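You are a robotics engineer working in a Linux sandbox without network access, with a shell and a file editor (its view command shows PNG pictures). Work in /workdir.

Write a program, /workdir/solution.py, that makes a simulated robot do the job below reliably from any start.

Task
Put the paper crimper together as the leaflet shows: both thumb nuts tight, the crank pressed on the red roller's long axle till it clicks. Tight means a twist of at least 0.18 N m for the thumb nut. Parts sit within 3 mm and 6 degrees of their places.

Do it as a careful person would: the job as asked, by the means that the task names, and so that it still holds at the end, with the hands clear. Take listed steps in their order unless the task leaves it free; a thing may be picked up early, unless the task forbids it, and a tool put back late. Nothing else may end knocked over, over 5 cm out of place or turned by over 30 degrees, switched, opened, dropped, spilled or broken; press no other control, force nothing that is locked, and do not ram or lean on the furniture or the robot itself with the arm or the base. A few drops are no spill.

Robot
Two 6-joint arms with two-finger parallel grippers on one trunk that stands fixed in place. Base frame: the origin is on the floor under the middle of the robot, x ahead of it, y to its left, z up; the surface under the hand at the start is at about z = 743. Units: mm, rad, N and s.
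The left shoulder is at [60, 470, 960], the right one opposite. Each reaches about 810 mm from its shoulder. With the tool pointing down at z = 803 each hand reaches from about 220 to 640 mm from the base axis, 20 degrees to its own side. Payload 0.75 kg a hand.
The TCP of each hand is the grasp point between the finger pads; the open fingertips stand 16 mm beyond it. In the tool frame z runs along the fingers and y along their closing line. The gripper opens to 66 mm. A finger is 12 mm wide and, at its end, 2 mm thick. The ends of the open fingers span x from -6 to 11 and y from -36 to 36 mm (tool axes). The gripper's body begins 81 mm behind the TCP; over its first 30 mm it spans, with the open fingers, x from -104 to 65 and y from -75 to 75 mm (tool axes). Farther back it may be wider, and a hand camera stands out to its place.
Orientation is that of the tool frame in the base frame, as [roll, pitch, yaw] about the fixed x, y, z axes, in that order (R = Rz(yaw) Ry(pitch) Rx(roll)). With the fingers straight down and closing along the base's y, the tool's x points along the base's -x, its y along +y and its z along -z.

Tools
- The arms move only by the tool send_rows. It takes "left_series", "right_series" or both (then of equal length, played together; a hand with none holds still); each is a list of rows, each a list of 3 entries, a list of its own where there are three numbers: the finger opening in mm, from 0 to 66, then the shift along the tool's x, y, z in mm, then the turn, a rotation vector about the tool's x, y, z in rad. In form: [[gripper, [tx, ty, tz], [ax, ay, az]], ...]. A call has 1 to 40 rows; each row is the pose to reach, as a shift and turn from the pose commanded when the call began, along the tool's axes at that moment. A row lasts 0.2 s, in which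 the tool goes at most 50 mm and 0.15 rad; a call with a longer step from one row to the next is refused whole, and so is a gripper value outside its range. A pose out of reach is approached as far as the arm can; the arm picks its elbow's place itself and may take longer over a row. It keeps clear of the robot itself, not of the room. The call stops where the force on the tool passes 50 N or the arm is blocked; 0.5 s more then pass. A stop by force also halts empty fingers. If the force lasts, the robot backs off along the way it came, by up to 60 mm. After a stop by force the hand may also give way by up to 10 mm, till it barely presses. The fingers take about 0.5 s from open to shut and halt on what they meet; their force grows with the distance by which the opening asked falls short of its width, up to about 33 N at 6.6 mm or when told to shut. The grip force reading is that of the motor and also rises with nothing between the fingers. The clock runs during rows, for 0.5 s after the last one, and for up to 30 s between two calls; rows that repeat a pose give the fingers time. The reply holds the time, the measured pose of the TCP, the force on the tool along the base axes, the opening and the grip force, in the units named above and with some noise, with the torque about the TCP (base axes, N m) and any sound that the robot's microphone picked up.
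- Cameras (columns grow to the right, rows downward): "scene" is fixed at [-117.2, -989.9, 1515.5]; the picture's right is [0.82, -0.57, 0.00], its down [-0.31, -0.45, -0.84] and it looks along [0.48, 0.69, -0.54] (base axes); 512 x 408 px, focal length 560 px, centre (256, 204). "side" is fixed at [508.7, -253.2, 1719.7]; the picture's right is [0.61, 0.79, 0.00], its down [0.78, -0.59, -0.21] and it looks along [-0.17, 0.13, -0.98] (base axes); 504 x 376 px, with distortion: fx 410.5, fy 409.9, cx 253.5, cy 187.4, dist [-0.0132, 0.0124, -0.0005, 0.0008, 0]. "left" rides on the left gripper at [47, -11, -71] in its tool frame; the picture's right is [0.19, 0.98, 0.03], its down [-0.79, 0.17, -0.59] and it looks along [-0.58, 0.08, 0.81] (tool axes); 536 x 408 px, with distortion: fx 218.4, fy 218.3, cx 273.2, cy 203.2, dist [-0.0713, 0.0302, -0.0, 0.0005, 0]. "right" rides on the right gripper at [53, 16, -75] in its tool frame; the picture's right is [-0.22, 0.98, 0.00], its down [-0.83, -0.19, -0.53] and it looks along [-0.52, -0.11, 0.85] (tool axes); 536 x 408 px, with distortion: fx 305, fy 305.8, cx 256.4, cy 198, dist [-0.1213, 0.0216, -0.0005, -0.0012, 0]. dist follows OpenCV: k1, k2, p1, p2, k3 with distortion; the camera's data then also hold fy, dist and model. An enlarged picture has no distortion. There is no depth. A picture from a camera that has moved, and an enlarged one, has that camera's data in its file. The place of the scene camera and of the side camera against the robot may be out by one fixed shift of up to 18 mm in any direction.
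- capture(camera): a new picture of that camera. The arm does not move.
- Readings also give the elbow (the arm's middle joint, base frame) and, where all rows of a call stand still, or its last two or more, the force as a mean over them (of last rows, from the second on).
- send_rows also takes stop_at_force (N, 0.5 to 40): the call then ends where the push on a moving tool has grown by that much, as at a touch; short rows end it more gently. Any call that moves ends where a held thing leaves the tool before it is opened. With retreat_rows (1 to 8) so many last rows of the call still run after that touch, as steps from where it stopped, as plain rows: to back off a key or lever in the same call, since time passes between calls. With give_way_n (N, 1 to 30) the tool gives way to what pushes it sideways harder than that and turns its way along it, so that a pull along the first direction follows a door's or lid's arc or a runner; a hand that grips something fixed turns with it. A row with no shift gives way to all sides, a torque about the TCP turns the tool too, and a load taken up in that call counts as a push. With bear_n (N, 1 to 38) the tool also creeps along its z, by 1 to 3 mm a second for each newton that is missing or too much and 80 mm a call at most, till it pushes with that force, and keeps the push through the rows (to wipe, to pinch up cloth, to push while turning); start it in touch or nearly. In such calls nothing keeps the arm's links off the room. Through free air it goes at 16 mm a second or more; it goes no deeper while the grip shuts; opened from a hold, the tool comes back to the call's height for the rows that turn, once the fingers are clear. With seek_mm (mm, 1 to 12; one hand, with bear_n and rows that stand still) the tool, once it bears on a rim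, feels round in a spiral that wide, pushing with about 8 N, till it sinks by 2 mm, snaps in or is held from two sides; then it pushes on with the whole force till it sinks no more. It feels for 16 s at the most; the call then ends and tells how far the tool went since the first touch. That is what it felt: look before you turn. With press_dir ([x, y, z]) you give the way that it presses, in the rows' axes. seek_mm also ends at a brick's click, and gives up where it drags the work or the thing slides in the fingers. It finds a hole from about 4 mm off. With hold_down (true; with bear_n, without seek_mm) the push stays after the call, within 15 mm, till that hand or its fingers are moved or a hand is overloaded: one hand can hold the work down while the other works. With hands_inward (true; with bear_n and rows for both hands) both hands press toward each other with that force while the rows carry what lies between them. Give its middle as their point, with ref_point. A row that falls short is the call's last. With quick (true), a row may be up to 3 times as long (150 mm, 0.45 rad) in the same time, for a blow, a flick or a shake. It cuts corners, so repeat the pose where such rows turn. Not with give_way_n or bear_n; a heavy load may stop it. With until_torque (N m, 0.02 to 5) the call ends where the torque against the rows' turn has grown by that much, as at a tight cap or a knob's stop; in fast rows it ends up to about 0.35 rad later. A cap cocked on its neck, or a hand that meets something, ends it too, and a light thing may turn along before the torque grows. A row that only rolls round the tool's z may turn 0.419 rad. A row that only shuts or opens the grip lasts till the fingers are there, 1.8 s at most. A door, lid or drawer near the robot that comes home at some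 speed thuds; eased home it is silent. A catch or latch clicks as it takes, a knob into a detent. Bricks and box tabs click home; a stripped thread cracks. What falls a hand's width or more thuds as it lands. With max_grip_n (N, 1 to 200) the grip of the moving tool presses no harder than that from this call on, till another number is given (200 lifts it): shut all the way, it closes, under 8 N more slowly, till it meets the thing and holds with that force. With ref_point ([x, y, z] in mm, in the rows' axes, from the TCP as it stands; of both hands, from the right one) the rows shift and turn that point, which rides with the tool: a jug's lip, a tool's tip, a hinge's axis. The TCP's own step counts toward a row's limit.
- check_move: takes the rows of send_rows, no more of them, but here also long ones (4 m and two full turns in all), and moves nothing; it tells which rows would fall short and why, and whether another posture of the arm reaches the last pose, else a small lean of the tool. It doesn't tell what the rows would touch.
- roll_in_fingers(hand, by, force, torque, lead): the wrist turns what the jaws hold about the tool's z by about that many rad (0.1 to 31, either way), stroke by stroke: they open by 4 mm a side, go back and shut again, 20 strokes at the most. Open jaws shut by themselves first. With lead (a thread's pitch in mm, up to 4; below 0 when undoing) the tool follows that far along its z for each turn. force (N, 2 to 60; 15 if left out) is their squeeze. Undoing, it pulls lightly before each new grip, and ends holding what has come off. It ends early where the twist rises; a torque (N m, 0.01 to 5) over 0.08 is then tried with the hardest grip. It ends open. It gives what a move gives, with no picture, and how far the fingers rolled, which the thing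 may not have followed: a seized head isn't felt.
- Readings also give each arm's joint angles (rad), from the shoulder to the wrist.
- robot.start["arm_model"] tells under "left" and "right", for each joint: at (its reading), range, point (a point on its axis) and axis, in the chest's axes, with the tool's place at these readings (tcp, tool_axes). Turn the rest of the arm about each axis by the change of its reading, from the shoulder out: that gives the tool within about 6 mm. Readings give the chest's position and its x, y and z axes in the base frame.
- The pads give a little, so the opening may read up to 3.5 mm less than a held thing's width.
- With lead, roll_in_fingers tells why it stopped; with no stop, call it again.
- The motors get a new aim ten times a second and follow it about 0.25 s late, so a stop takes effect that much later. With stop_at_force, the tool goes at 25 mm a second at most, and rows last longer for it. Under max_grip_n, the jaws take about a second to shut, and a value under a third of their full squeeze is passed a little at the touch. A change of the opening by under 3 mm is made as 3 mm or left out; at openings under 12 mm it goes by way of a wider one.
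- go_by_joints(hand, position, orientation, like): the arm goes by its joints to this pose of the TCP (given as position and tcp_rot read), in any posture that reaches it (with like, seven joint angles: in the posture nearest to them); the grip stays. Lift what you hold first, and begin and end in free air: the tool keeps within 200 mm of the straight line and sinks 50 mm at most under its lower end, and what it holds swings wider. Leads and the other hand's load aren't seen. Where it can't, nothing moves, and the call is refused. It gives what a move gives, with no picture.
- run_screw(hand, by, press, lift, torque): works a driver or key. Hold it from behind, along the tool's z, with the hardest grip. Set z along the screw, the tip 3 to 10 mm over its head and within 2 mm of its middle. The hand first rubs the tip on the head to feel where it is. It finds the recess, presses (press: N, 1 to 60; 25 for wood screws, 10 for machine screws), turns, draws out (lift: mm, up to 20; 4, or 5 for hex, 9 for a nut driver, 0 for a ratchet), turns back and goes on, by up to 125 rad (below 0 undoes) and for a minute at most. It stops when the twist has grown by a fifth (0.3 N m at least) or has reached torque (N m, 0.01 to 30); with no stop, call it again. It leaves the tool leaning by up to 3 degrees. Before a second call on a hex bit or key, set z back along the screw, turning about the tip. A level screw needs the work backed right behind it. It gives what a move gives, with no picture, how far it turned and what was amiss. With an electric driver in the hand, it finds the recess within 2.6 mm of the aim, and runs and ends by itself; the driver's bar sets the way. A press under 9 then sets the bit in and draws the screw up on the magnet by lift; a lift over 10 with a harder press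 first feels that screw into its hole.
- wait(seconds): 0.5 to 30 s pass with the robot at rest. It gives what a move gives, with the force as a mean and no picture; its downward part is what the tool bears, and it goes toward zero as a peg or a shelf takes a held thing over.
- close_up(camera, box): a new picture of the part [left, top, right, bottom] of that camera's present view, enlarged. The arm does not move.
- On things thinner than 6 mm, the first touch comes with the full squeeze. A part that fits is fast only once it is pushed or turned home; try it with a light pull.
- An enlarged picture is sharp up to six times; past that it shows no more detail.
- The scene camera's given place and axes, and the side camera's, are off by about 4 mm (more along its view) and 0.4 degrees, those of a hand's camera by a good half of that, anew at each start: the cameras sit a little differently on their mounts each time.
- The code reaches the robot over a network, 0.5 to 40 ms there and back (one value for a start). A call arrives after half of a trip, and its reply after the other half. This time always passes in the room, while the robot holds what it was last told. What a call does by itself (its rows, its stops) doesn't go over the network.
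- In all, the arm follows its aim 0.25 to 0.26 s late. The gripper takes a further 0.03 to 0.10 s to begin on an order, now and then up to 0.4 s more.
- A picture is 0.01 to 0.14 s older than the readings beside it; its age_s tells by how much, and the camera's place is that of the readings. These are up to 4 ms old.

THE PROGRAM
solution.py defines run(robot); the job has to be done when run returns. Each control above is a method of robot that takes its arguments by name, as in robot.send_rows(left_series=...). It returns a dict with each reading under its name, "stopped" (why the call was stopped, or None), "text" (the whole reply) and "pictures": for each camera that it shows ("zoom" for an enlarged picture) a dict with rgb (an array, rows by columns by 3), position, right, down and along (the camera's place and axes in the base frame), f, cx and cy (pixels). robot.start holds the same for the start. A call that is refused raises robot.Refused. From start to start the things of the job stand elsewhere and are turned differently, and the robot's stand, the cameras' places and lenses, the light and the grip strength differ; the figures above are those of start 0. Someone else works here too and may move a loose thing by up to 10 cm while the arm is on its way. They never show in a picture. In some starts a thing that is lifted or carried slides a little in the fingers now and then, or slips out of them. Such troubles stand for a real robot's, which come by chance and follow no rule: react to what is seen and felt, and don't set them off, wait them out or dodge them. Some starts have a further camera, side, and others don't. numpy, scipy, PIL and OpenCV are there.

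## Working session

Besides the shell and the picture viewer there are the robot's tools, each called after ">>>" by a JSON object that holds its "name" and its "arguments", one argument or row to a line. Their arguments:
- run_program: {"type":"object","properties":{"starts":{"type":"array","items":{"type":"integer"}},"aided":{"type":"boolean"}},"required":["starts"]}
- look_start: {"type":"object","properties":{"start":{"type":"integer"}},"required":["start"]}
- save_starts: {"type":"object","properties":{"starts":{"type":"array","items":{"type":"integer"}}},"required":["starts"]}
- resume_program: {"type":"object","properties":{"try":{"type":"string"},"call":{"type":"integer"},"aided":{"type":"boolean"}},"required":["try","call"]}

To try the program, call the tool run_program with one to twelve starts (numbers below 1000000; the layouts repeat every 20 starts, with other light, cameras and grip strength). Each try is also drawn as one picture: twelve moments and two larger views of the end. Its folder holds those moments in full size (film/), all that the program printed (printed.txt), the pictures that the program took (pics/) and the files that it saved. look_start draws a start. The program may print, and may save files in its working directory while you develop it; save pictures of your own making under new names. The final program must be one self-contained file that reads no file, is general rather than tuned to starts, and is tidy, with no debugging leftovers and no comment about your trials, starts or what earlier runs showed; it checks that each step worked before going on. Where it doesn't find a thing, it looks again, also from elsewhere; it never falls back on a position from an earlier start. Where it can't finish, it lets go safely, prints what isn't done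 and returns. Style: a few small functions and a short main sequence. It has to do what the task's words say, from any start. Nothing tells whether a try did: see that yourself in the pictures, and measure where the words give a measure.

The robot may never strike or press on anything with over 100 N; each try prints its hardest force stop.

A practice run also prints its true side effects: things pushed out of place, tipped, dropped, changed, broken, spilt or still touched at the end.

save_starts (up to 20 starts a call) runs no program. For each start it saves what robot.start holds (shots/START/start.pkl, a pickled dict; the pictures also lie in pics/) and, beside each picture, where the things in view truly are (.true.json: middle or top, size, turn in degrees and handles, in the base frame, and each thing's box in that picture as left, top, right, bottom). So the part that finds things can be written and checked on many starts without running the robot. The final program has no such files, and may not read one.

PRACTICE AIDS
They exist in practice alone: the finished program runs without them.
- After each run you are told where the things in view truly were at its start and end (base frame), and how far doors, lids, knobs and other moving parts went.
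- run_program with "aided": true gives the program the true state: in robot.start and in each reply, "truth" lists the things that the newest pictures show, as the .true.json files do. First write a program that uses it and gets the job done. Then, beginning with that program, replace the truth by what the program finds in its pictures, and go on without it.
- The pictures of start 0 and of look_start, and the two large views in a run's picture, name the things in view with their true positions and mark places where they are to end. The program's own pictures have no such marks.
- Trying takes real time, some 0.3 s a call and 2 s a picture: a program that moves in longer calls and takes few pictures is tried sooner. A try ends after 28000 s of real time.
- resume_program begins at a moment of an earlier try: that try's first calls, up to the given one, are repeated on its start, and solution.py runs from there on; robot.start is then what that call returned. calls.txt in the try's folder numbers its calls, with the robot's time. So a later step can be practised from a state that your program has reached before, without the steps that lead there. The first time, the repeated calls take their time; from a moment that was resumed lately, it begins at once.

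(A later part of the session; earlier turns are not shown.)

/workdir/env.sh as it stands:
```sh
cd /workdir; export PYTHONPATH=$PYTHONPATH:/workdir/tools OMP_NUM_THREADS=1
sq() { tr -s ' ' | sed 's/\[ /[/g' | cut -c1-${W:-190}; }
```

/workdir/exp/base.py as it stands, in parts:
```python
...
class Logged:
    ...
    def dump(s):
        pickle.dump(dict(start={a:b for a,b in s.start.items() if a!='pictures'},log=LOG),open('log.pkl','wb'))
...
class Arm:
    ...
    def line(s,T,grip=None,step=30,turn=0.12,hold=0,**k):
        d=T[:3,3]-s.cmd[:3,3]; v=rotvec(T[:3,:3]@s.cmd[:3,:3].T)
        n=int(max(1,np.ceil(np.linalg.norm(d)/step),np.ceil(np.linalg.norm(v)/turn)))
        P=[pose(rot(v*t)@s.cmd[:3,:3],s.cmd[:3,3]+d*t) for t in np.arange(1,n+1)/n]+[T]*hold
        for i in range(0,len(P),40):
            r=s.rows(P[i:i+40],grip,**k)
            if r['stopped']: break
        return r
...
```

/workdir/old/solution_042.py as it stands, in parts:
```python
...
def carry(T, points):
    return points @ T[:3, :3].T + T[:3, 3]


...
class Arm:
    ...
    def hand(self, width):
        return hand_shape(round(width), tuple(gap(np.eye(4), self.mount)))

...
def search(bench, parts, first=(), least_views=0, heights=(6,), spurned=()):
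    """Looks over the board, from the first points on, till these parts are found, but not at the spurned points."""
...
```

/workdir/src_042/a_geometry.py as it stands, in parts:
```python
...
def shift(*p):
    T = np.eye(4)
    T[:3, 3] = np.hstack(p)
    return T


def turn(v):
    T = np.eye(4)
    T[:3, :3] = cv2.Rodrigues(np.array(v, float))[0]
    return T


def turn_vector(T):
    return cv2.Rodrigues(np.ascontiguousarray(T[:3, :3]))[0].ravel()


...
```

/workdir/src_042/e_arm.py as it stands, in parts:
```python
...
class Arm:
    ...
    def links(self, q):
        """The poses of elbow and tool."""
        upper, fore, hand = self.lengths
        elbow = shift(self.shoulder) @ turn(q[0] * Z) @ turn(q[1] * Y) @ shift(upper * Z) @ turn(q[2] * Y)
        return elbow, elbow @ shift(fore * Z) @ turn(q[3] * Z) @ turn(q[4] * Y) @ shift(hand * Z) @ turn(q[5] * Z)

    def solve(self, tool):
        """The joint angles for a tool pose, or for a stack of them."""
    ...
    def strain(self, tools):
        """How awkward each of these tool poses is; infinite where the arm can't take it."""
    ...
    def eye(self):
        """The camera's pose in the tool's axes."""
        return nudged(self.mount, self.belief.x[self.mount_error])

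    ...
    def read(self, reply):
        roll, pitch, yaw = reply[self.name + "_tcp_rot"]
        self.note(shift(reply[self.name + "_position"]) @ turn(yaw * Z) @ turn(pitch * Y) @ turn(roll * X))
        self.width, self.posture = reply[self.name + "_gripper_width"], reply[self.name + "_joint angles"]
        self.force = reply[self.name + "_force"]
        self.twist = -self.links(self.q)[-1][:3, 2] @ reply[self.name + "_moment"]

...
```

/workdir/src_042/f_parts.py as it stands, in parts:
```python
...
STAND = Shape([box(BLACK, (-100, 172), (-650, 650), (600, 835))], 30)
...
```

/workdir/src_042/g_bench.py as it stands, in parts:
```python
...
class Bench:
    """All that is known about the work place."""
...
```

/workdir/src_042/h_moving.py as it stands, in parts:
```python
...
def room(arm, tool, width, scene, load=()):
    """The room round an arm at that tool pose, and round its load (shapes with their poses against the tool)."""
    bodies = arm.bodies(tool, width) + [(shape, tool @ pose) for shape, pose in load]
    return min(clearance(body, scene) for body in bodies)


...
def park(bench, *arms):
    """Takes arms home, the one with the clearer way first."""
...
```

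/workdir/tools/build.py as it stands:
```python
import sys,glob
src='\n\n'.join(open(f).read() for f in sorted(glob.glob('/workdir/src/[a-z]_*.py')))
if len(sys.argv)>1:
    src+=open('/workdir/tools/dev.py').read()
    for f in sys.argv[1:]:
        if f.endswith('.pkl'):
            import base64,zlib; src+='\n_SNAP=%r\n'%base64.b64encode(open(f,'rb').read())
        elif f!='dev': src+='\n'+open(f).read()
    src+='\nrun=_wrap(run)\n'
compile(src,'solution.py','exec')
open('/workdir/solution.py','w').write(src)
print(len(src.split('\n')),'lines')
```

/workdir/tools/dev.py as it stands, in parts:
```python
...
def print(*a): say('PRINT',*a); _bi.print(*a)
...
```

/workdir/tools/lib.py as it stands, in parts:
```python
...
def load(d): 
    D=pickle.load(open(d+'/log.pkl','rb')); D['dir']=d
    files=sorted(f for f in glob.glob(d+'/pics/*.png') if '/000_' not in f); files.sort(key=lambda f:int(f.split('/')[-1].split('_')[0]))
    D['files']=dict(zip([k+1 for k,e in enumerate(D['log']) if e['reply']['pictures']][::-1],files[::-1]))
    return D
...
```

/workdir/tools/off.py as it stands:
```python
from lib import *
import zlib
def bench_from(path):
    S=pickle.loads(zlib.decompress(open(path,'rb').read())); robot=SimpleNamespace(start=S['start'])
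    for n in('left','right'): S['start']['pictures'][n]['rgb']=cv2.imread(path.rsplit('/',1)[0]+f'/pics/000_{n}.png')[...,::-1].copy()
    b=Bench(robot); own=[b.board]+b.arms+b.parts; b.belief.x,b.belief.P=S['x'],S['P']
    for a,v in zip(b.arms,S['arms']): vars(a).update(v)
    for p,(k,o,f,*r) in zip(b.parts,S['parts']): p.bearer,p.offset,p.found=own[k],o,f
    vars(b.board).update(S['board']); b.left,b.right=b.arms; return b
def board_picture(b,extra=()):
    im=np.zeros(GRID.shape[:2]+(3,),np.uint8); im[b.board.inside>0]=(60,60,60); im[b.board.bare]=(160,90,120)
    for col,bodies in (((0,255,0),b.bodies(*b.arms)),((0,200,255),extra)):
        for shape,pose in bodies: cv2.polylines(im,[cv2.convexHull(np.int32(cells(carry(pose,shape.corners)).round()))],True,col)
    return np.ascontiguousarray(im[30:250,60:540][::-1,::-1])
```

>>> {"name": "run_program", "arguments": {
  "starts": [1016,1015,1011,1005]
}}

```text
start 1016: the program ran to its end; ended at 1219 s after 808 calls; force stops 0; side effects: none; picture: runs/043_start1016/film.png
truly, at the start (base frame, mm): crimper frame middle [317.0, -143.0, 805.0], turned -155.0 degrees; red fluted roller middle [287.0, 31.0, 757.0], turned -10.0 degrees; yellow fluted roller middle [370.0, 19.0, 757.0], turned -66.0 degrees; bearing block middle [425.0, -484.0, 743.0], turned 61.0 degrees; bearing block middle [248.0, -292.0, 754.0], turned -1.0 degrees; top bridge middle [343.0, -409.0, 754.0], turned -89.0 degrees; thumb nut middle [429.0, -277.0, 749.0], turned 175.0 degrees; thumb nut middle [417.0, -392.0, 749.0], turned -142.0 degrees; hand crank middle [448.0, -18.0, 751.0], turned 10.0 degrees; purple project board middle [315.0, -196.0, 742.0], turned -104.0 degrees; crimper leaflet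 middle [624.0, -205.0, 867.0], turned -106.0 degrees
truly, at the end (base frame, mm): crimper frame middle [272.0, -140.0, 805.0], turned -107.0 degrees; red fluted roller middle [269.0, -148.0, 793.0], turned 163.0 degrees; yellow fluted roller middle [272.0, -140.0, 820.0], turned 163.0 degrees; bearing block middle [290.0, -82.0, 835.0], turned 73.0 degrees; bearing block middle [254.0, -199.0, 835.0], turned 73.0 degrees; top bridge middle [272.0, -140.0, 852.0], turned -107.0 degrees; thumb nut middle [264.0, -202.0, 862.0], turned -160.0 degrees; thumb nut middle [279.0, -78.0, 862.0], turned -85.0 degrees; hand crank middle [258.0, -234.0, 785.0], turned -17.0 degrees; purple project board middle [315.0, -195.0, 742.0], turned -105.0 degrees
Trouble: the right arm stopped: stopped in row 5 (right hand): the held thing left the tool; the commanded pose is now the measured one

start 1015: the program ran to its end; ended at 905 s after 629 calls; force stops 0; side effects: none; picture: runs/043_start1015/film.png
truly, at the start (base frame, mm): crimper frame middle [507.0, -47.0, 808.0], turned -76.0 degrees; red fluted roller middle [305.0, 144.0, 756.0], turned 10.0 degrees; yellow fluted roller middle [393.0, 159.0, 756.0], turned 2.0 degrees; bearing block middle [381.0, 27.0, 754.0], turned 84.0 degrees; bearing block middle [420.0, -93.0, 754.0], turned 159.0 degrees; top bridge middle [531.0, -281.0, 753.0], turned -84.0 degrees; thumb nut middle [445.0, -223.0, 748.0], turned -97.0 degrees; thumb nut middle [392.0, -201.0, 748.0], turned -146.0 degrees; hand crank middle [477.0, 155.0, 750.0], turned -140.0 degrees; purple project board middle [407.0, -79.0, 741.0], turned -87.0 degrees
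truly, at the end (base frame, mm): crimper frame middle [453.0, -4.0, 808.0], turned 75.0 degrees; red fluted roller middle [455.0, 5.0, 795.0], turned -15.0 degrees; yellow fluted roller middle [453.0, -4.0, 825.0], turned -15.0 degrees; bearing block middle [469.0, 59.0, 841.0], turned 75.0 degrees; bearing block middle [436.0, -68.0, 841.0], turned 75.0 degrees; top bridge middle [453.0, -4.0, 858.0], turned -105.0 degrees; thumb nut middle [447.0, -71.0, 869.0], turned -30.0 degrees; thumb nut middle [392.0, -201.0, 748.0], turned -146.0 degrees; hand crank middle [477.0, 155.0, 750.0], turned -140.0 degrees
Trouble: the right arm stopped: stopped in row 1 (right hand): the held thing left the tool; the commanded pose is now the measured one
Trouble: the right arm stopped: out of reach
Trouble: the right arm stopped: out of reach
Trouble: the right arm stopped: out of reach
Trouble: the right arm stopped: out of reach
Trouble: the right arm stopped: out of reach
Not fitted: first nut, second nut, crank

start 1011: the program ran to its end; ended at 1340 s after 863 calls; force stops 0; side effects: none; picture: runs/043_start1011/film.png
truly, at the start (base frame, mm): crimper frame middle [541.0, -9.0, 805.0], turned -64.0 degrees; red fluted roller middle [329.0, 211.0, 754.0], turned 13.0 degrees; yellow fluted roller middle [413.0, 235.0, 754.0], turned 10.0 degrees; bearing block middle [440.0, -4.0, 752.0], turned 174.0 degrees; bearing block middle [645.0, -230.0, 752.0], turned -69.0 degrees; top bridge middle [584.0, -214.0, 749.0], turned 51.0 degrees; thumb nut middle [299.0, 55.0, 747.0], turned -62.0 degrees; thumb nut middle [363.0, -229.0, 747.0], turned 89.0 degrees; hand crank middle [499.0, 268.0, 748.0], turned 148.0 degrees; purple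 project board middle [452.0, 6.0, 739.0], turned -80.0 degrees
truly, at the end (base frame, mm): crimper frame middle [343.0, -81.0, 805.0], turned 106.0 degrees; red fluted roller middle [340.0, -72.0, 792.0], turned 15.0 degrees; yellow fluted roller middle [342.0, -81.0, 821.0], turned 16.0 degrees; bearing block middle [325.0, -19.0, 836.0], turned 106.0 degrees; bearing block middle [360.0, -142.0, 836.0], turned -74.0 degrees; top bridge middle [343.0, -82.0, 853.0], turned 106.0 degrees; thumb nut middle [314.0, -23.0, 864.0], turned 6.0 degrees; thumb nut middle [371.0, -140.0, 864.0], turned 90.0 degrees; hand crank middle [301.0, 10.0, 795.0], turned -165.0 degrees
Trouble: the fingers don't get round the bridge
Trouble: the crank isn't where it was

start 1005: the program ran to its end; ended at 1270 s after 829 calls; force stops 0; side effects: none; picture: runs/043_start1005/film.png
truly, at the start (base frame, mm): crimper frame middle [449.0, -101.0, 811.0], turned 59.0 degrees; red fluted roller middle [456.0, 128.0, 761.0], turned -8.0 degrees; yellow fluted roller middle [541.0, 116.0, 761.0], turned -56.0 degrees; bearing block middle [328.0, 32.0, 748.0], turned -159.0 degrees; bearing block middle [453.0, -399.0, 759.0], turned -36.0 degrees; top bridge middle [526.0, -337.0, 759.0], turned -104.0 degrees; thumb nut middle [326.0, -360.0, 754.0], turned -70.0 degrees; thumb nut middle [465.0, -337.0, 754.0], turned 172.0 degrees; hand crank middle [626.0, 106.0, 756.0], turned 92.0 degrees; purple project board middle [487.0, -104.0, 747.0], turned -104.0 degrees
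truly, at the end (base frame, mm): crimper frame middle [404.0, -49.0, 811.0], turned 104.0 degrees; red fluted roller middle [402.0, -41.0, 798.0], turned 14.0 degrees; yellow fluted roller middle [404.0, -50.0, 826.0], turned 14.0 degrees; bearing block middle [389.0, 11.0, 841.0], turned 104.0 degrees; bearing block middle [420.0, -109.0, 841.0], turned -76.0 degrees; top bridge middle [405.0, -49.0, 858.0], turned -76.0 degrees; thumb nut middle [378.0, 8.0, 868.0], turned 164.0 degrees; thumb nut middle [431.0, -107.0, 868.0], turned 134.0 degrees; hand crank middle [366.0, 40.0, 802.0], turned -166.0 degrees
Trouble: the first block isn't where it was
```

```bash
. /workdir/env.sh; cd /workdir; W=330 tools/lg 43 1015 | grep -i "reach\|PLAN\|SLID" | cut -c1-300 | tail -22; echo; grep -ho "out of reach, approached[^|]*" runs/0[2-4]*/printed.txt | sed 's/[0-9]\+\(, \)\?/N/g' | cut -c1-200| sort | uniq -c | sort -rn | head
```

```text
[163] SLID [487. -22.] -29
[168] SLIDE [487. -22.] -30 to [450. 0.] 75 7
[188] SLID [486. -1.] 31
[194] SLIDE [484. -1.] 31 to [450. 0.] 75 3
[213] SLID [450. 0.] 75
[223] PLAN red roller left [303.3 149.5 755.9] up [-0. -0. 1.] w 29.8 lean [0. -0.] [-0. 23.2] seat [451. -1.]
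[274] PLAN yellow roller left [393.8 154.4 756.5] up [-0. 0. 1.] w 29.8 lean [-0.5 9.9] [9.9 11.7] seat [451. -1.]
[326] PLAN first block left [379.9 21.5 753.1] up [-0. -0. 1.] w 18.4 lean [-9.9 1.2] [-0. 9.9] seat [469. 62.]
[375] PLAN second block right [417.8 -97.4 752.6] up [0. 0. 1.] w 18.4 lean [-7.1 -18.2] [0. 19.5] seat [434. -65.]
[421] PLAN bridge right [526.4 -286.4 751.8] up [0. -0. 1.] w 39.7 lean [1.6 -20.] [-19.5 -0.] seat [452. -1.]
[467] PLAN first nut right [441.2 -227.5 747.4] up [-0. -0. 1.] w 25.8 lean [-9.3 -3.4] [-8.6 4.9] seat [446. -68.]
[590] TEXT right hand out of reach, approached as far as the arm can: row 25 (row 25: joint 6 at its end (1 is at the shoulder); short by 11.0 mm and 0.07 rad)
[592] PRINT Trouble: the right arm stopped: out of reach
[597] TEXT right hand out of reach, approached as far as the arm can: row 3 (row 3: joint 6 at its end (1 is at the shoulder); short by 5.0 mm and 0.10 rad)
[599] PRINT Trouble: the right arm stopped: out of reach
[604] TEXT right hand out of reach, approached as far as the arm can: row 2 (row 2: joint 6 at its end (1 is at the shoulder); short by 3.0 mm and 0.05 rad)
[606] PRINT Trouble: the right arm stopped: out of reach
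[611] TEXT right hand out of reach, approached as far as the arm can: row 3 (row 3: joint 6 at its end (1 is at the shoulder); short by 5.0 mm and 0.10 rad)
[613] PRINT Trouble: the right arm stopped: out of reach
[618] TEXT right hand out of reach, approached as far as the arm can: row 3 (row 3: joint 6 at its end (1 is at the shoulder); short by 5.0 mm and 0.10 rad)
[620] PRINT Trouble: the right arm stopped: out of reach
[625] TEXT right hand out of reach, approached as far as the arm can: row 2 (row 2: joint 6 at its end (1 is at the shoulder); short by 3.0 mm and 0.05 rad)
```

```bash
. /workdir/env.sh; cd /workdir; W=120 tools/lg 43 1015 583 598 | cut -c1-120; python - <<'E'
import sys; sys.path+=['/workdir/tools']
from off import *
np.set_printoptions(suppress=True,linewidth=200,precision=2)
D=pickle.load(open('/workdir/runs/043_start1015/log.pkl','rb'))
for c in range(584,600):
    e=D['log'][c-1]; m=e.get('move'); R=e.get('reply') or {}
    print(c,[k for k in e if k not in('reply','move')][:4],e.get('name'),R.get('right_joint angles'),(m['a0'],m['aims'][-1],len(m['aims'])) if m else '')
S=pickle.loads(zlib.decompress(open(glob.glob('/workdir/runs/043_start1015/snap*')[0],'rb').read()))
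print(S['start']['arm_model']['right']['range'])
E
```

```text
[583] TEXT stopped in row 1 (right hand): the held thing left the tool*
[584] anchor [0.2 0.1 -0.5 0.1 -0.2 -0.1] [7. 9. 8.]
[585] anchor [-0.2 -0.4 -0. -0. 0.1 0.1] [-2. 0. -3.]
[585] PRINT Trouble: the right arm stopped: stopped in row 1 (right hand): the held thing left the tool; the commanded p
[586] anchor [0.1 -0.3 -0. -0. 0. 0.] [-1. 0. -2.]
[588] anchor [0. 0. 0. 0. 0. 0.] [8. 7. 7.]
[589] grip 0.0
[590] TEXT right hand out of reach, approached as far as the arm can: row 25 (row 25: joint 6 at its end (1 is at the sh
[591] anchor [-1.1 -1.5 -4.9 -0.4 0.4 -0.1] [4. 4. 1.]
[592] anchor [0. 0. 0. 0. 0. 0.] [-2. 1. -3.]
[592] PRINT Trouble: the right arm stopped: out of reach
[593] anchor [0. 0. 0. 0. 0. 0.] [-1. -0. -3.]
[595] anchor [-0.9 -0.5 -1.7 -0.2 0.1 0.] [2. 2. 3.]
[596] grip 0.0
[597] TEXT right hand out of reach, approached as far as the arm can: row 3 (row 3: joint 6 at its end (1 is at the shou
[598] anchor [-0. -0. -0.5 0.1 -0.1 0.] [8. 8. 8.]
584 ['call', 'args', 'cpu'] None [0.801, 0.799, 0.0, 0.916, 0.106, 1.415, 1.799] 
585 ['call', 'args', 'cpu'] None [0.801, 0.798, 0.0, 0.918, 0.106, 1.415, 1.799] (array([0.79, 0.99, 0.73, 0.1 , 1.42, 1.75]), array([0.79, 0.99, 0.73, 0.1 , 1.42, 1.81]), 1)
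586 ['call', 'args', 'cpu'] None [0.801, 0.798, 0.0, 0.918, 0.106, 1.415, 1.799] 
587 ['call', 'args', 'cpu'] None [0.801, 0.798, 0.0, 0.918, 0.106, 1.415, 1.799] (array([-0.01, -0.21,  1.72, -0.  ,  1.62, -0.01]), array([-0.01, -0.21,  1.72, -0.  ,  1.62, -0.01]), 2)
588 ['call', 'args', 'cpu'] None [0.801, 0.798, 0.0, 0.918, 0.106, 1.415, 1.799] 
589 ['call', 'args', 'cpu'] None [0.801, 0.798, 0.0, 0.918, 0.106, 1.415, 1.799] (array([0.8 , 0.98, 0.73, 0.1 , 1.41, 1.8 ]), array([0.8 , 0.98, 0.73, 0.1 , 1.41, 1.8 ]), 2)
590 ['call', 'args', 'cpu'] None [0.787, 0.792, 0.0, 0.86, 0.099, 1.485, 3.053] 
591 ['call', 'args', 'cpu'] None [0.787, 0.794, 0.0, 0.874, 0.099, 1.478, 3.054] 
592 ['call', 'args', 'cpu'] None [0.787, 0.794, 0.0, 0.876, 0.099, 1.478, 3.054] (array([0.8 , 0.98, 0.73, 0.1 , 1.41, 1.8 ]), array([0.78, 0.99, 0.56, 0.09, 1.57, 3.89]), 39)
593 ['call', 'args', 'cpu'] None [0.787, 0.794, 0.0, 0.876, 0.099, 1.478, 3.054] 
594 ['call', 'args', 'cpu'] None [0.787, 0.794, 0.0, 0.876, 0.099, 1.478, 3.054] (array([-0.01, -0.21,  1.72, -0.  ,  1.62, -0.01]), array([-0.01, -0.21,  1.72, -0.  ,  1.62, -0.01]), 2)
595 ['call', 'args', 'cpu'] None [0.787, 0.794, 0.0, 0.881, 0.099, 1.477, 3.054] 
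596 ['call', 'args', 'cpu'] None [0.787, 0.794, 0.0, 0.881, 0.099, 1.477, 3.054] (array([0.79, 0.98, 0.68, 0.1 , 1.48, 3.05]), array([0.79, 0.98, 0.68, 0.1 , 1.48, 3.05]), 2)
597 ['call', 'args', 'cpu'] None [0.777, 0.794, 0.0, 0.89, 0.112, 1.475, 3.056] 
598 ['call', 'args', 'cpu'] None [0.777, 0.792, 0.0, 0.894, 0.112, 1.47, 3.056] 
599 ['call', 'args', 'cpu'] None [0.777, 0.792, 0.0, 0.895, 0.112, 1.47, 3.056] (array([0.79, 0.98, 0.68, 0.1 , 1.48, 3.05]), array([0.79, 0.99, 0.56, 0.09, 1.57, 3.89]), 16)
[[-3.05433, 3.05433], [-1.81514, 1.22173], [0.0, 0.0], [0.03491, 3.10669], [-3.05433, 3.05433], [-1.8326, 2.19911], [-3.05433, 3.05433]]
```

```bash
. /workdir/env.sh; cd /workdir; for s in 1016 1015; do awk '{a[NR]=$4} END{for(i=1;i<NR;i++) if(a[i]=="send_rows"&&a[i+1]=="go_by_joints"&&a[i+2]=="go_by_joints"&&a[i+3]=="go_by_joints") printf "%d ",i; print ""}' runs/042_start$s/calls.txt; done; sed -n '300,419p' runs/042_start1016/calls.txt | awk '{printf "%s%s ", $1, substr($4,1,1)}'; echo; W=140 tools/lg 43 1015 560 583 | cut -c1-140 | tail -14; cat > solution.py <<'E'
def run(robot):
    print(robot.start["text"][:900])
E
```

```text
283 301 385 405 

300c 301s 302g 303g 304g 305s 306g 307s 308s 309g 310s 311c 312c 313s 314c 315c 316s 317c 318s 319c 320s 321c 322s 323g 324s 325c 326s 327c 328s 329c 330s 331c 332s 333g 334s 335c 336s 337c 338s 339c 340s 341c 342g 343s 344g 345s 346s 347s 348g 349s 350c 351c 352s 353c 354s 355c 356s 357s 358s 359s 360s 361s 362s 363s 364s 365s 366s 367s 368s 369s 370s 371s 372s 373s 374c 375c 376s 377c 378s 379c 380c 381s 382c 383s 384c 385s 386g 387g 388g 389s 390g 391s 392s 393s 394g 395s 396c 397c 398s 399c 400c 401s 402c 403s 404c 405s 406g 407g 408g 409s 410g 411s 412s 413s 414g 415s 416c 417c 418s 419g 
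[570] TEXT stopped in row 26 (right hand): the torque grew by the amount asked*
[571] anchor [-0.1 -0.1 0. -0. 0. 0.1] [-1. 1. 1.]
[572] anchor [-0.8 -0.6 0.3 -0. 0.2 -0.] [-4. -1. -3.]
[572] roll 1.21 0.04
[574] roll 1.24 0.25
[575] roll 1.32 0.06
[576] roll 1.38 0.07
[577] roll 1.43 0.1
[578] roll 1.49 0.17
[579] roll 1.55 0.16
[580] roll 1.61 0.11
[581] roll 1.66 0.2
[582] roll 1.72 0.22
[583] TEXT stopped in row 1 (right hand): the held thing left the tool*
```

>>> {"name": "resume_program", "arguments": {
  "try": "042_start1016",
  "call": 283
}}

```text
start 1016: the program ran to its end; ended at 441 s after 0 calls; force stops 0; side effects: none; picture: runs/044_start1016/film.png
truly, at the start (base frame, mm): crimper frame middle [317.0, -143.0, 805.0], turned -155.0 degrees; red fluted roller middle [287.0, 31.0, 757.0], turned -10.0 degrees; yellow fluted roller middle [370.0, 19.0, 757.0], turned -66.0 degrees; bearing block middle [425.0, -484.0, 743.0], turned 61.0 degrees; bearing block middle [248.0, -292.0, 754.0], turned -1.0 degrees; top bridge middle [343.0, -409.0, 754.0], turned -89.0 degrees; thumb nut middle [429.0, -277.0, 749.0], turned 175.0 degrees; thumb nut middle [417.0, -392.0, 749.0], turned -142.0 degrees; hand crank middle [448.0, -18.0, 751.0], turned 10.0 degrees; purple project board middle [315.0, -196.0, 742.0], turned -104.0 degrees; crimper leaflet middle [624.0, -205.0, 867.0], turned -106.0 degrees
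truly, at the end (base frame, mm): crimper frame middle [270.0, -145.0, 805.0], turned -106.0 degrees; red fluted roller middle [267.0, -153.0, 793.0], turned 164.0 degrees; yellow fluted roller middle [270.0, -144.0, 820.0], turned 164.0 degrees; bearing block middle [425.0, -484.0, 743.0], turned 61.0 degrees; bearing block middle [218.0, -240.0, 754.0], turned -9.0 degrees; top bridge middle [343.0, -409.0, 754.0], turned -89.0 degrees; thumb nut middle [429.0, -277.0, 749.0], turned 175.0 degrees; thumb nut middle [417.0, -392.0, 749.0], turned -142.0 degrees; hand crank middle [448.0, -18.0, 751.0], turned 10.0 degrees; purple project board middle [315.0, -196.0, 742.0], turned -104.0 degrees; crimper leaflet middle [624.0, -205.0, 867.0], turned -106.0 degrees
time_s: 441.0
left_position: [298.9, 470.4, 1070.5]
left_tcp_rot: [3.14, -0.002, -3.14]
left_force: [-2.0, -0.1, -1.3]
left_moment: [0.0, -0.15, -0.05]
left_gripper_width: 66.0
left_grip_force: 0.1
left_joint angles: [0.0, -0.394, 0.0, 1.93, -0.002, 1.607, 0.002]
left_elbow: [0.1, 470.0, 1260.1]
right_position: [218.3, -253.4, 814.1]
right_tcp_rot: [3.093, 0.139, -1.78]
right_force: [-0.9, -2.1, 2.8]
right_moment: [-0.13, 0.14, 0.07]
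right_gripper_width: 30.7
right_grip_force: 0.1
right_joint angles: [0.859, 0.051, 0.0, 2.477, 0.218, 0.527, -0.689]
right_elbow: [109.0, -414.0, 1257.0]
right hand out of reach, approached as far as the arm can: row 3 (row 3: the arm would meet the robot's body; short by 6.0 mm and 0.0 rad)
right joints allow a turn about the tool's z of: [3.665, -2.269]
chest position: [0.1, -0.0, 960.1]
chest axes: [[1.0, 0.0, 0.0], [0.0, 1.0, 0.0], [0.0, 0.0, 1.0]]
```

```bash
. /workdir/env.sh; cd /workdir; cat > exp/keep.py <<'E'
def run(robot):
    import pickle
    bench=Bench(robot); park(bench,*bench.arms); rng=np.random.default_rng(0); out=[]
    while len(out)<900:
        arm=bench.arms[len(out)%2]
        p=np.array([rng.uniform(150,300),rng.uniform(-600,600),rng.uniform(745,870)])
        tool=shift(p)@turn(np.r_[rng.normal(0,0.25,2),0])@turn(np.pi*Y)@turn(rng.uniform(-3.1,3.1)*Z)
        if not np.isfinite(arm.strain(tool)): continue
        r=room(arm,tool,30,[(STAND,np.eye(4))])
        if r<-10: continue
        q=arm.solve(tool); up=q+0.5*np.array([0,-1,0,0,0.7,0]); back=inv(arm.links(arm.aim)[-1])
        qs=list(np.linspace(arm.aim,up,5)[1:])+list(np.linspace(up,q,3)[1:])
        rows=[[30.0,T[:3,3].tolist(),turn_vector(T).tolist()] for T in [back@arm.links(a)[-1] for a in qs]]
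        try: t=robot.check_move(**{arm.name+'_series':rows})['text']
        except robot.Refused as e: t='REFUSED '+str(e)
        out.append((arm.name,tool,t))
    pickle.dump(out,open('keep.pkl','wb'))
E
python tools/build.py; cat exp/keep.py >> solution.py
```

```text
1822 lines
```

>>> {"name": "run_program", "arguments": {
  "starts": [1016],
  "aided": true
}}

```text
start 1016: the program ran to its end; ended at 39 s after 904 calls; force stops 0; side effects: none; picture: runs/045_start1016/film.png
truly, at the start (base frame, mm): crimper frame middle [317.0, -143.0, 805.0], turned -155.0 degrees; red fluted roller middle [287.0, 31.0, 757.0], turned -10.0 degrees; yellow fluted roller middle [370.0, 19.0, 757.0], turned -66.0 degrees; bearing block middle [425.0, -484.0, 743.0], turned 61.0 degrees; bearing block middle [248.0, -292.0, 754.0], turned -1.0 degrees; top bridge middle [343.0, -409.0, 754.0], turned -89.0 degrees; thumb nut middle [429.0, -277.0, 749.0], turned 175.0 degrees; thumb nut middle [417.0, -392.0, 749.0], turned -142.0 degrees; hand crank middle [448.0, -18.0, 751.0], turned 10.0 degrees; purple project board middle [315.0, -196.0, 742.0], turned -104.0 degrees; crimper leaflet middle [624.0, -205.0, 867.0], turned -106.0 degrees
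truly, at the end (base frame, mm): crimper frame middle [317.0, -143.0, 805.0], turned -155.0 degrees; red fluted roller middle [287.0, 31.0, 757.0], turned -10.0 degrees; yellow fluted roller middle [370.0, 19.0, 757.0], turned -66.0 degrees; bearing block middle [425.0, -484.0, 743.0], turned 61.0 degrees; bearing block middle [248.0, -292.0, 754.0], turned -1.0 degrees; top bridge middle [343.0, -409.0, 754.0], turned -89.0 degrees; thumb nut middle [429.0, -277.0, 749.0], turned 175.0 degrees; thumb nut middle [417.0, -392.0, 749.0], turned -142.0 degrees; hand crank middle [448.0, -18.0, 751.0], turned 10.0 degrees; purple project board middle [315.0, -196.0, 742.0], turned -104.0 degrees
```

```bash
. /workdir/env.sh; cd /workdir; cp old/solution_042.py solution.py; cat > exp/t68.py <<'E'
import sys,re,collections; sys.path+=['/workdir/tools']
from off import *
np.set_printoptions(suppress=True,linewidth=200,precision=0)
b=bench_from('/workdir/runs/043_start1016/snap_at_crank.pkl')
D=pickle.load(open('/workdir/runs/045_start1016/keep.pkl','rb'))
for k,v in collections.Counter(re.sub(r'[-\d.]+','N',t)[:170] for _,_,t in D).most_common(5): print(v,k)
bad=np.array([bool(re.search(r"row 6: [^;]*robot's body",t)) for _,_,t in D]); ok=np.array(['row 6' not in t and 'REF' not in t for _,_,t in D])
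P=[carry(T,b.arms[n=='right'].hand(30).dots) for n,T,_ in D]
print(bad.sum(),ok.sum())
def dist(p,x,z,y=650): d=np.c_[p[:,0]-x,abs(p[:,1])-y,p[:,2]-z]; return (norm(np.maximum(d,0),axis=1)+np.minimum(d.max(1),0)).min()
res=[]
for x in range(120,190,6):
  for z in range(800,930,8):
    d=np.array([dist(p,x,z) for p in P]); ths=np.arange(-10,60,2)
    e=[((d<t)&ok).sum()+((d>=t)&bad).sum() for t in ths]; res.append((min(e),x,z,ths[np.argmin(e)],d[bad].max().round(),(d[ok]<d[bad].max()).sum()))
print(np.array(sorted(res)[:8]))
d=np.array([dist(p,172,835) for p in P]); print('now: bad rooms',np.sort(d[bad])[-25:])
E
python exp/t68.py
```

```text
621 every row is in reach
48 right hand would fall short: row N (row N: the arm would meet the robot's body; short by N mm and N rad; no clear posture reaches the last pose from here; it does with th
47 left hand would fall short: row N (row N: the arm would meet the robot's body; short by N mm and N rad; no clear posture reaches the last pose from here; it does with the
35 right hand would fall short: row N, N, N (row N: joint N at its end (N is at the shoulder); short by N mm and N rad; another posture of the arm reaches the last pose)
31 left hand would fall short: row N, N, N (row N: joint N at its end (N is at the shoulder); short by N mm and N rad; another posture of the arm reaches the last pose)
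153 746
[[ 91. 180. 816.  10.  26. 174.]
 [ 91. 186. 824.   4.  18. 182.]
 [ 92. 156. 800.  36.  51. 179.]
 [ 93. 162. 808.  28.  43. 180.]
 [ 93. 174. 816.  18.  29. 173.]
 [ 93. 180. 824.   4.  20. 158.]
 [ 94. 168. 808.  24.  39. 182.]
 [ 94. 174. 808.  20.  36. 184.]]
now: bad rooms [13. 13. 13. 14. 14. 14. 14. 15. 15. 15. 16. 16. 17. 17. 17. 18. 18. 18. 19. 19. 20. 23. 23. 23. 25.]
```

```bash
. /workdir/env.sh; cd /workdir; sed -i '/^res=\[\]/,$d' exp/t68.py; sed -i '/most_common/d' exp/t68.py; cat >> exp/t68.py <<'E'
d=np.array([dist(p,172,835) for p in P]); T=np.array([t for _,t,_ in D])
im=np.full((640,1000,3),255,np.uint8)
for k in range(len(D)):
    col=(0,0,255) if bad[k] else (0,160,0)
    cv2.circle(im,(int(500+T[k,1,3]*0.8),int(250-2*min(d[k],110))),2,col,-1)
    p=P[k]; dd=np.c_[p[:,0]-172,p[:,2]-835]; j=(norm(np.maximum(dd,0),axis=1)+np.minimum(dd.max(1),0)).argmin()
    loc=carry(inv(T[k]),p[j])
    cv2.circle(im,(int(2*(p[j,0]-50)),int(630-2*(p[j,2]-730))),2,col,-1)
    cv2.circle(im,(int(900+2*loc[2]+np.random.randn()*3),int(590-2*min(d[k],110))),2,col,-1)
cv2.line(im,(0,250),(1000,250),(0,0,0)); cv2.rectangle(im,(0,420),(244,640),(0,0,0)); cv2.line(im,(560,590),(1000,590),(0,0,0))
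cv2.imwrite('/workdir/view/a.png',im)
E
python exp/t68.py
```

```text
153 746
```

View /workdir/view/a.png

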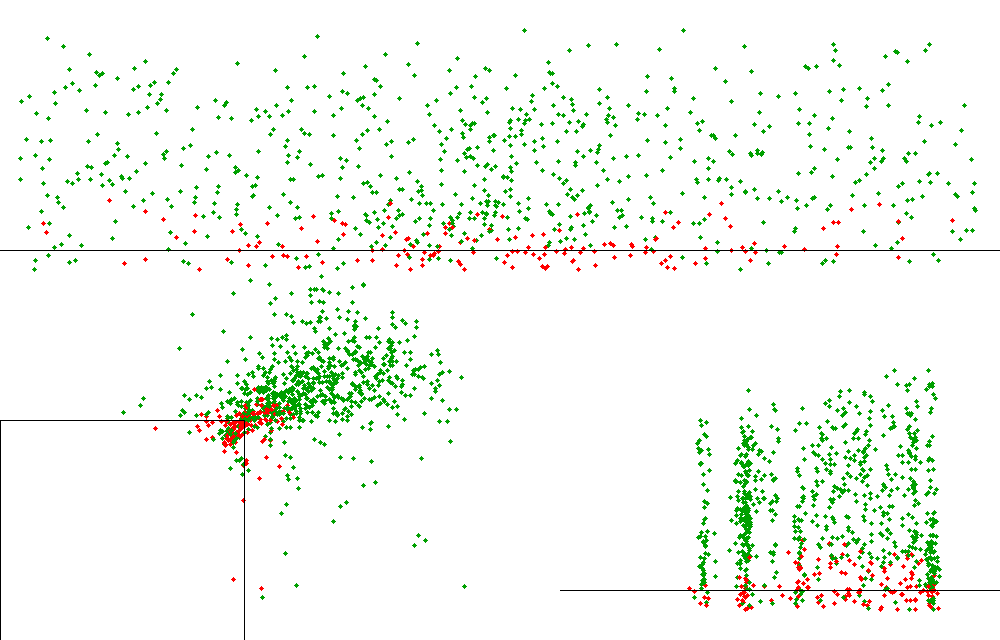

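```bash
. /workdir/env.sh; cd /workdir; sed -i '/^d=np.array(\[dist(p,172/,$d' exp/t68.py; cp exp/t68.py exp/t69.py; cat >> exp/t68.py <<'E'
from scipy.optimize import minimize
T=np.array([t for _,t,_ in D]); use=(bad|ok)&(abs(T[:,1,3])<480); T,y=T[use],bad[use]
def margin(v):
    x0,z0=v[:2]; S=v[2:].reshape(-1,4); C=np.vstack([S,S*(1,-1,1,1)])
    p=(T@np.c_[C[:,:3],np.ones(len(C))].T); d=np.stack([p[:,0]-x0,p[:,2]-z0],-1)
    return (norm(np.maximum(d,0),axis=-1)+np.minimum(d.max(-1),0)-C[:,3]).min(1)
def loss(v,s): m=margin(v)/s; return np.logaddexp(0,np.where(y,m,-m)).sum()
rng=np.random.default_rng(0)
for init in ([[0,0,-50,60]],[[0,20,-10,30],[0,20,-70,50]],[[0,20,0,30],[0,20,-45,40],[0,20,-90,50]],[[0,20,0,30],[0,20,-45,40],[0,20,-90,50],[50,0,-80,30]]):
    best=None
    for t in range(6):
        v=np.r_[155,815,np.ravel(init)]+rng.normal(0,7,2+4*len(init))
        for s in (4,2,1): r=minimize(loss,v,args=(s,),method='BFGS'); v=r.x
        if best is None or r.fun<best.fun: best=r
    m=margin(best.x); print(best.x,'errors',((m<0)!=y).sum(),'worst bad',m[y].max().round(1),'ok lost',(m[~y]<m[y].max()).sum())
E
python exp/t68.py
```

```text
153 746
[152. 822.   3. -29. -36.  60.] errors 76 worst bad 33.4 ok lost 271
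[219. 878.   5.  31.  -6. -27.   6.  29. -79.  -2.] errors 63 worst bad 16.5 ok lost 170
[ 180.  836.    4.   28.   -3.   13.    6.   34.  -45.   25.    3.   29. -102.   46.] errors 55 worst bad 27.4 ok lost 246
[180. 836.   4.  28.  -3.  13.   6.  34. -45.  25.   1.  31. -98.  42.  40.  33. -93.  14.] errors 54 worst bad 27.4 ok lost 247
```

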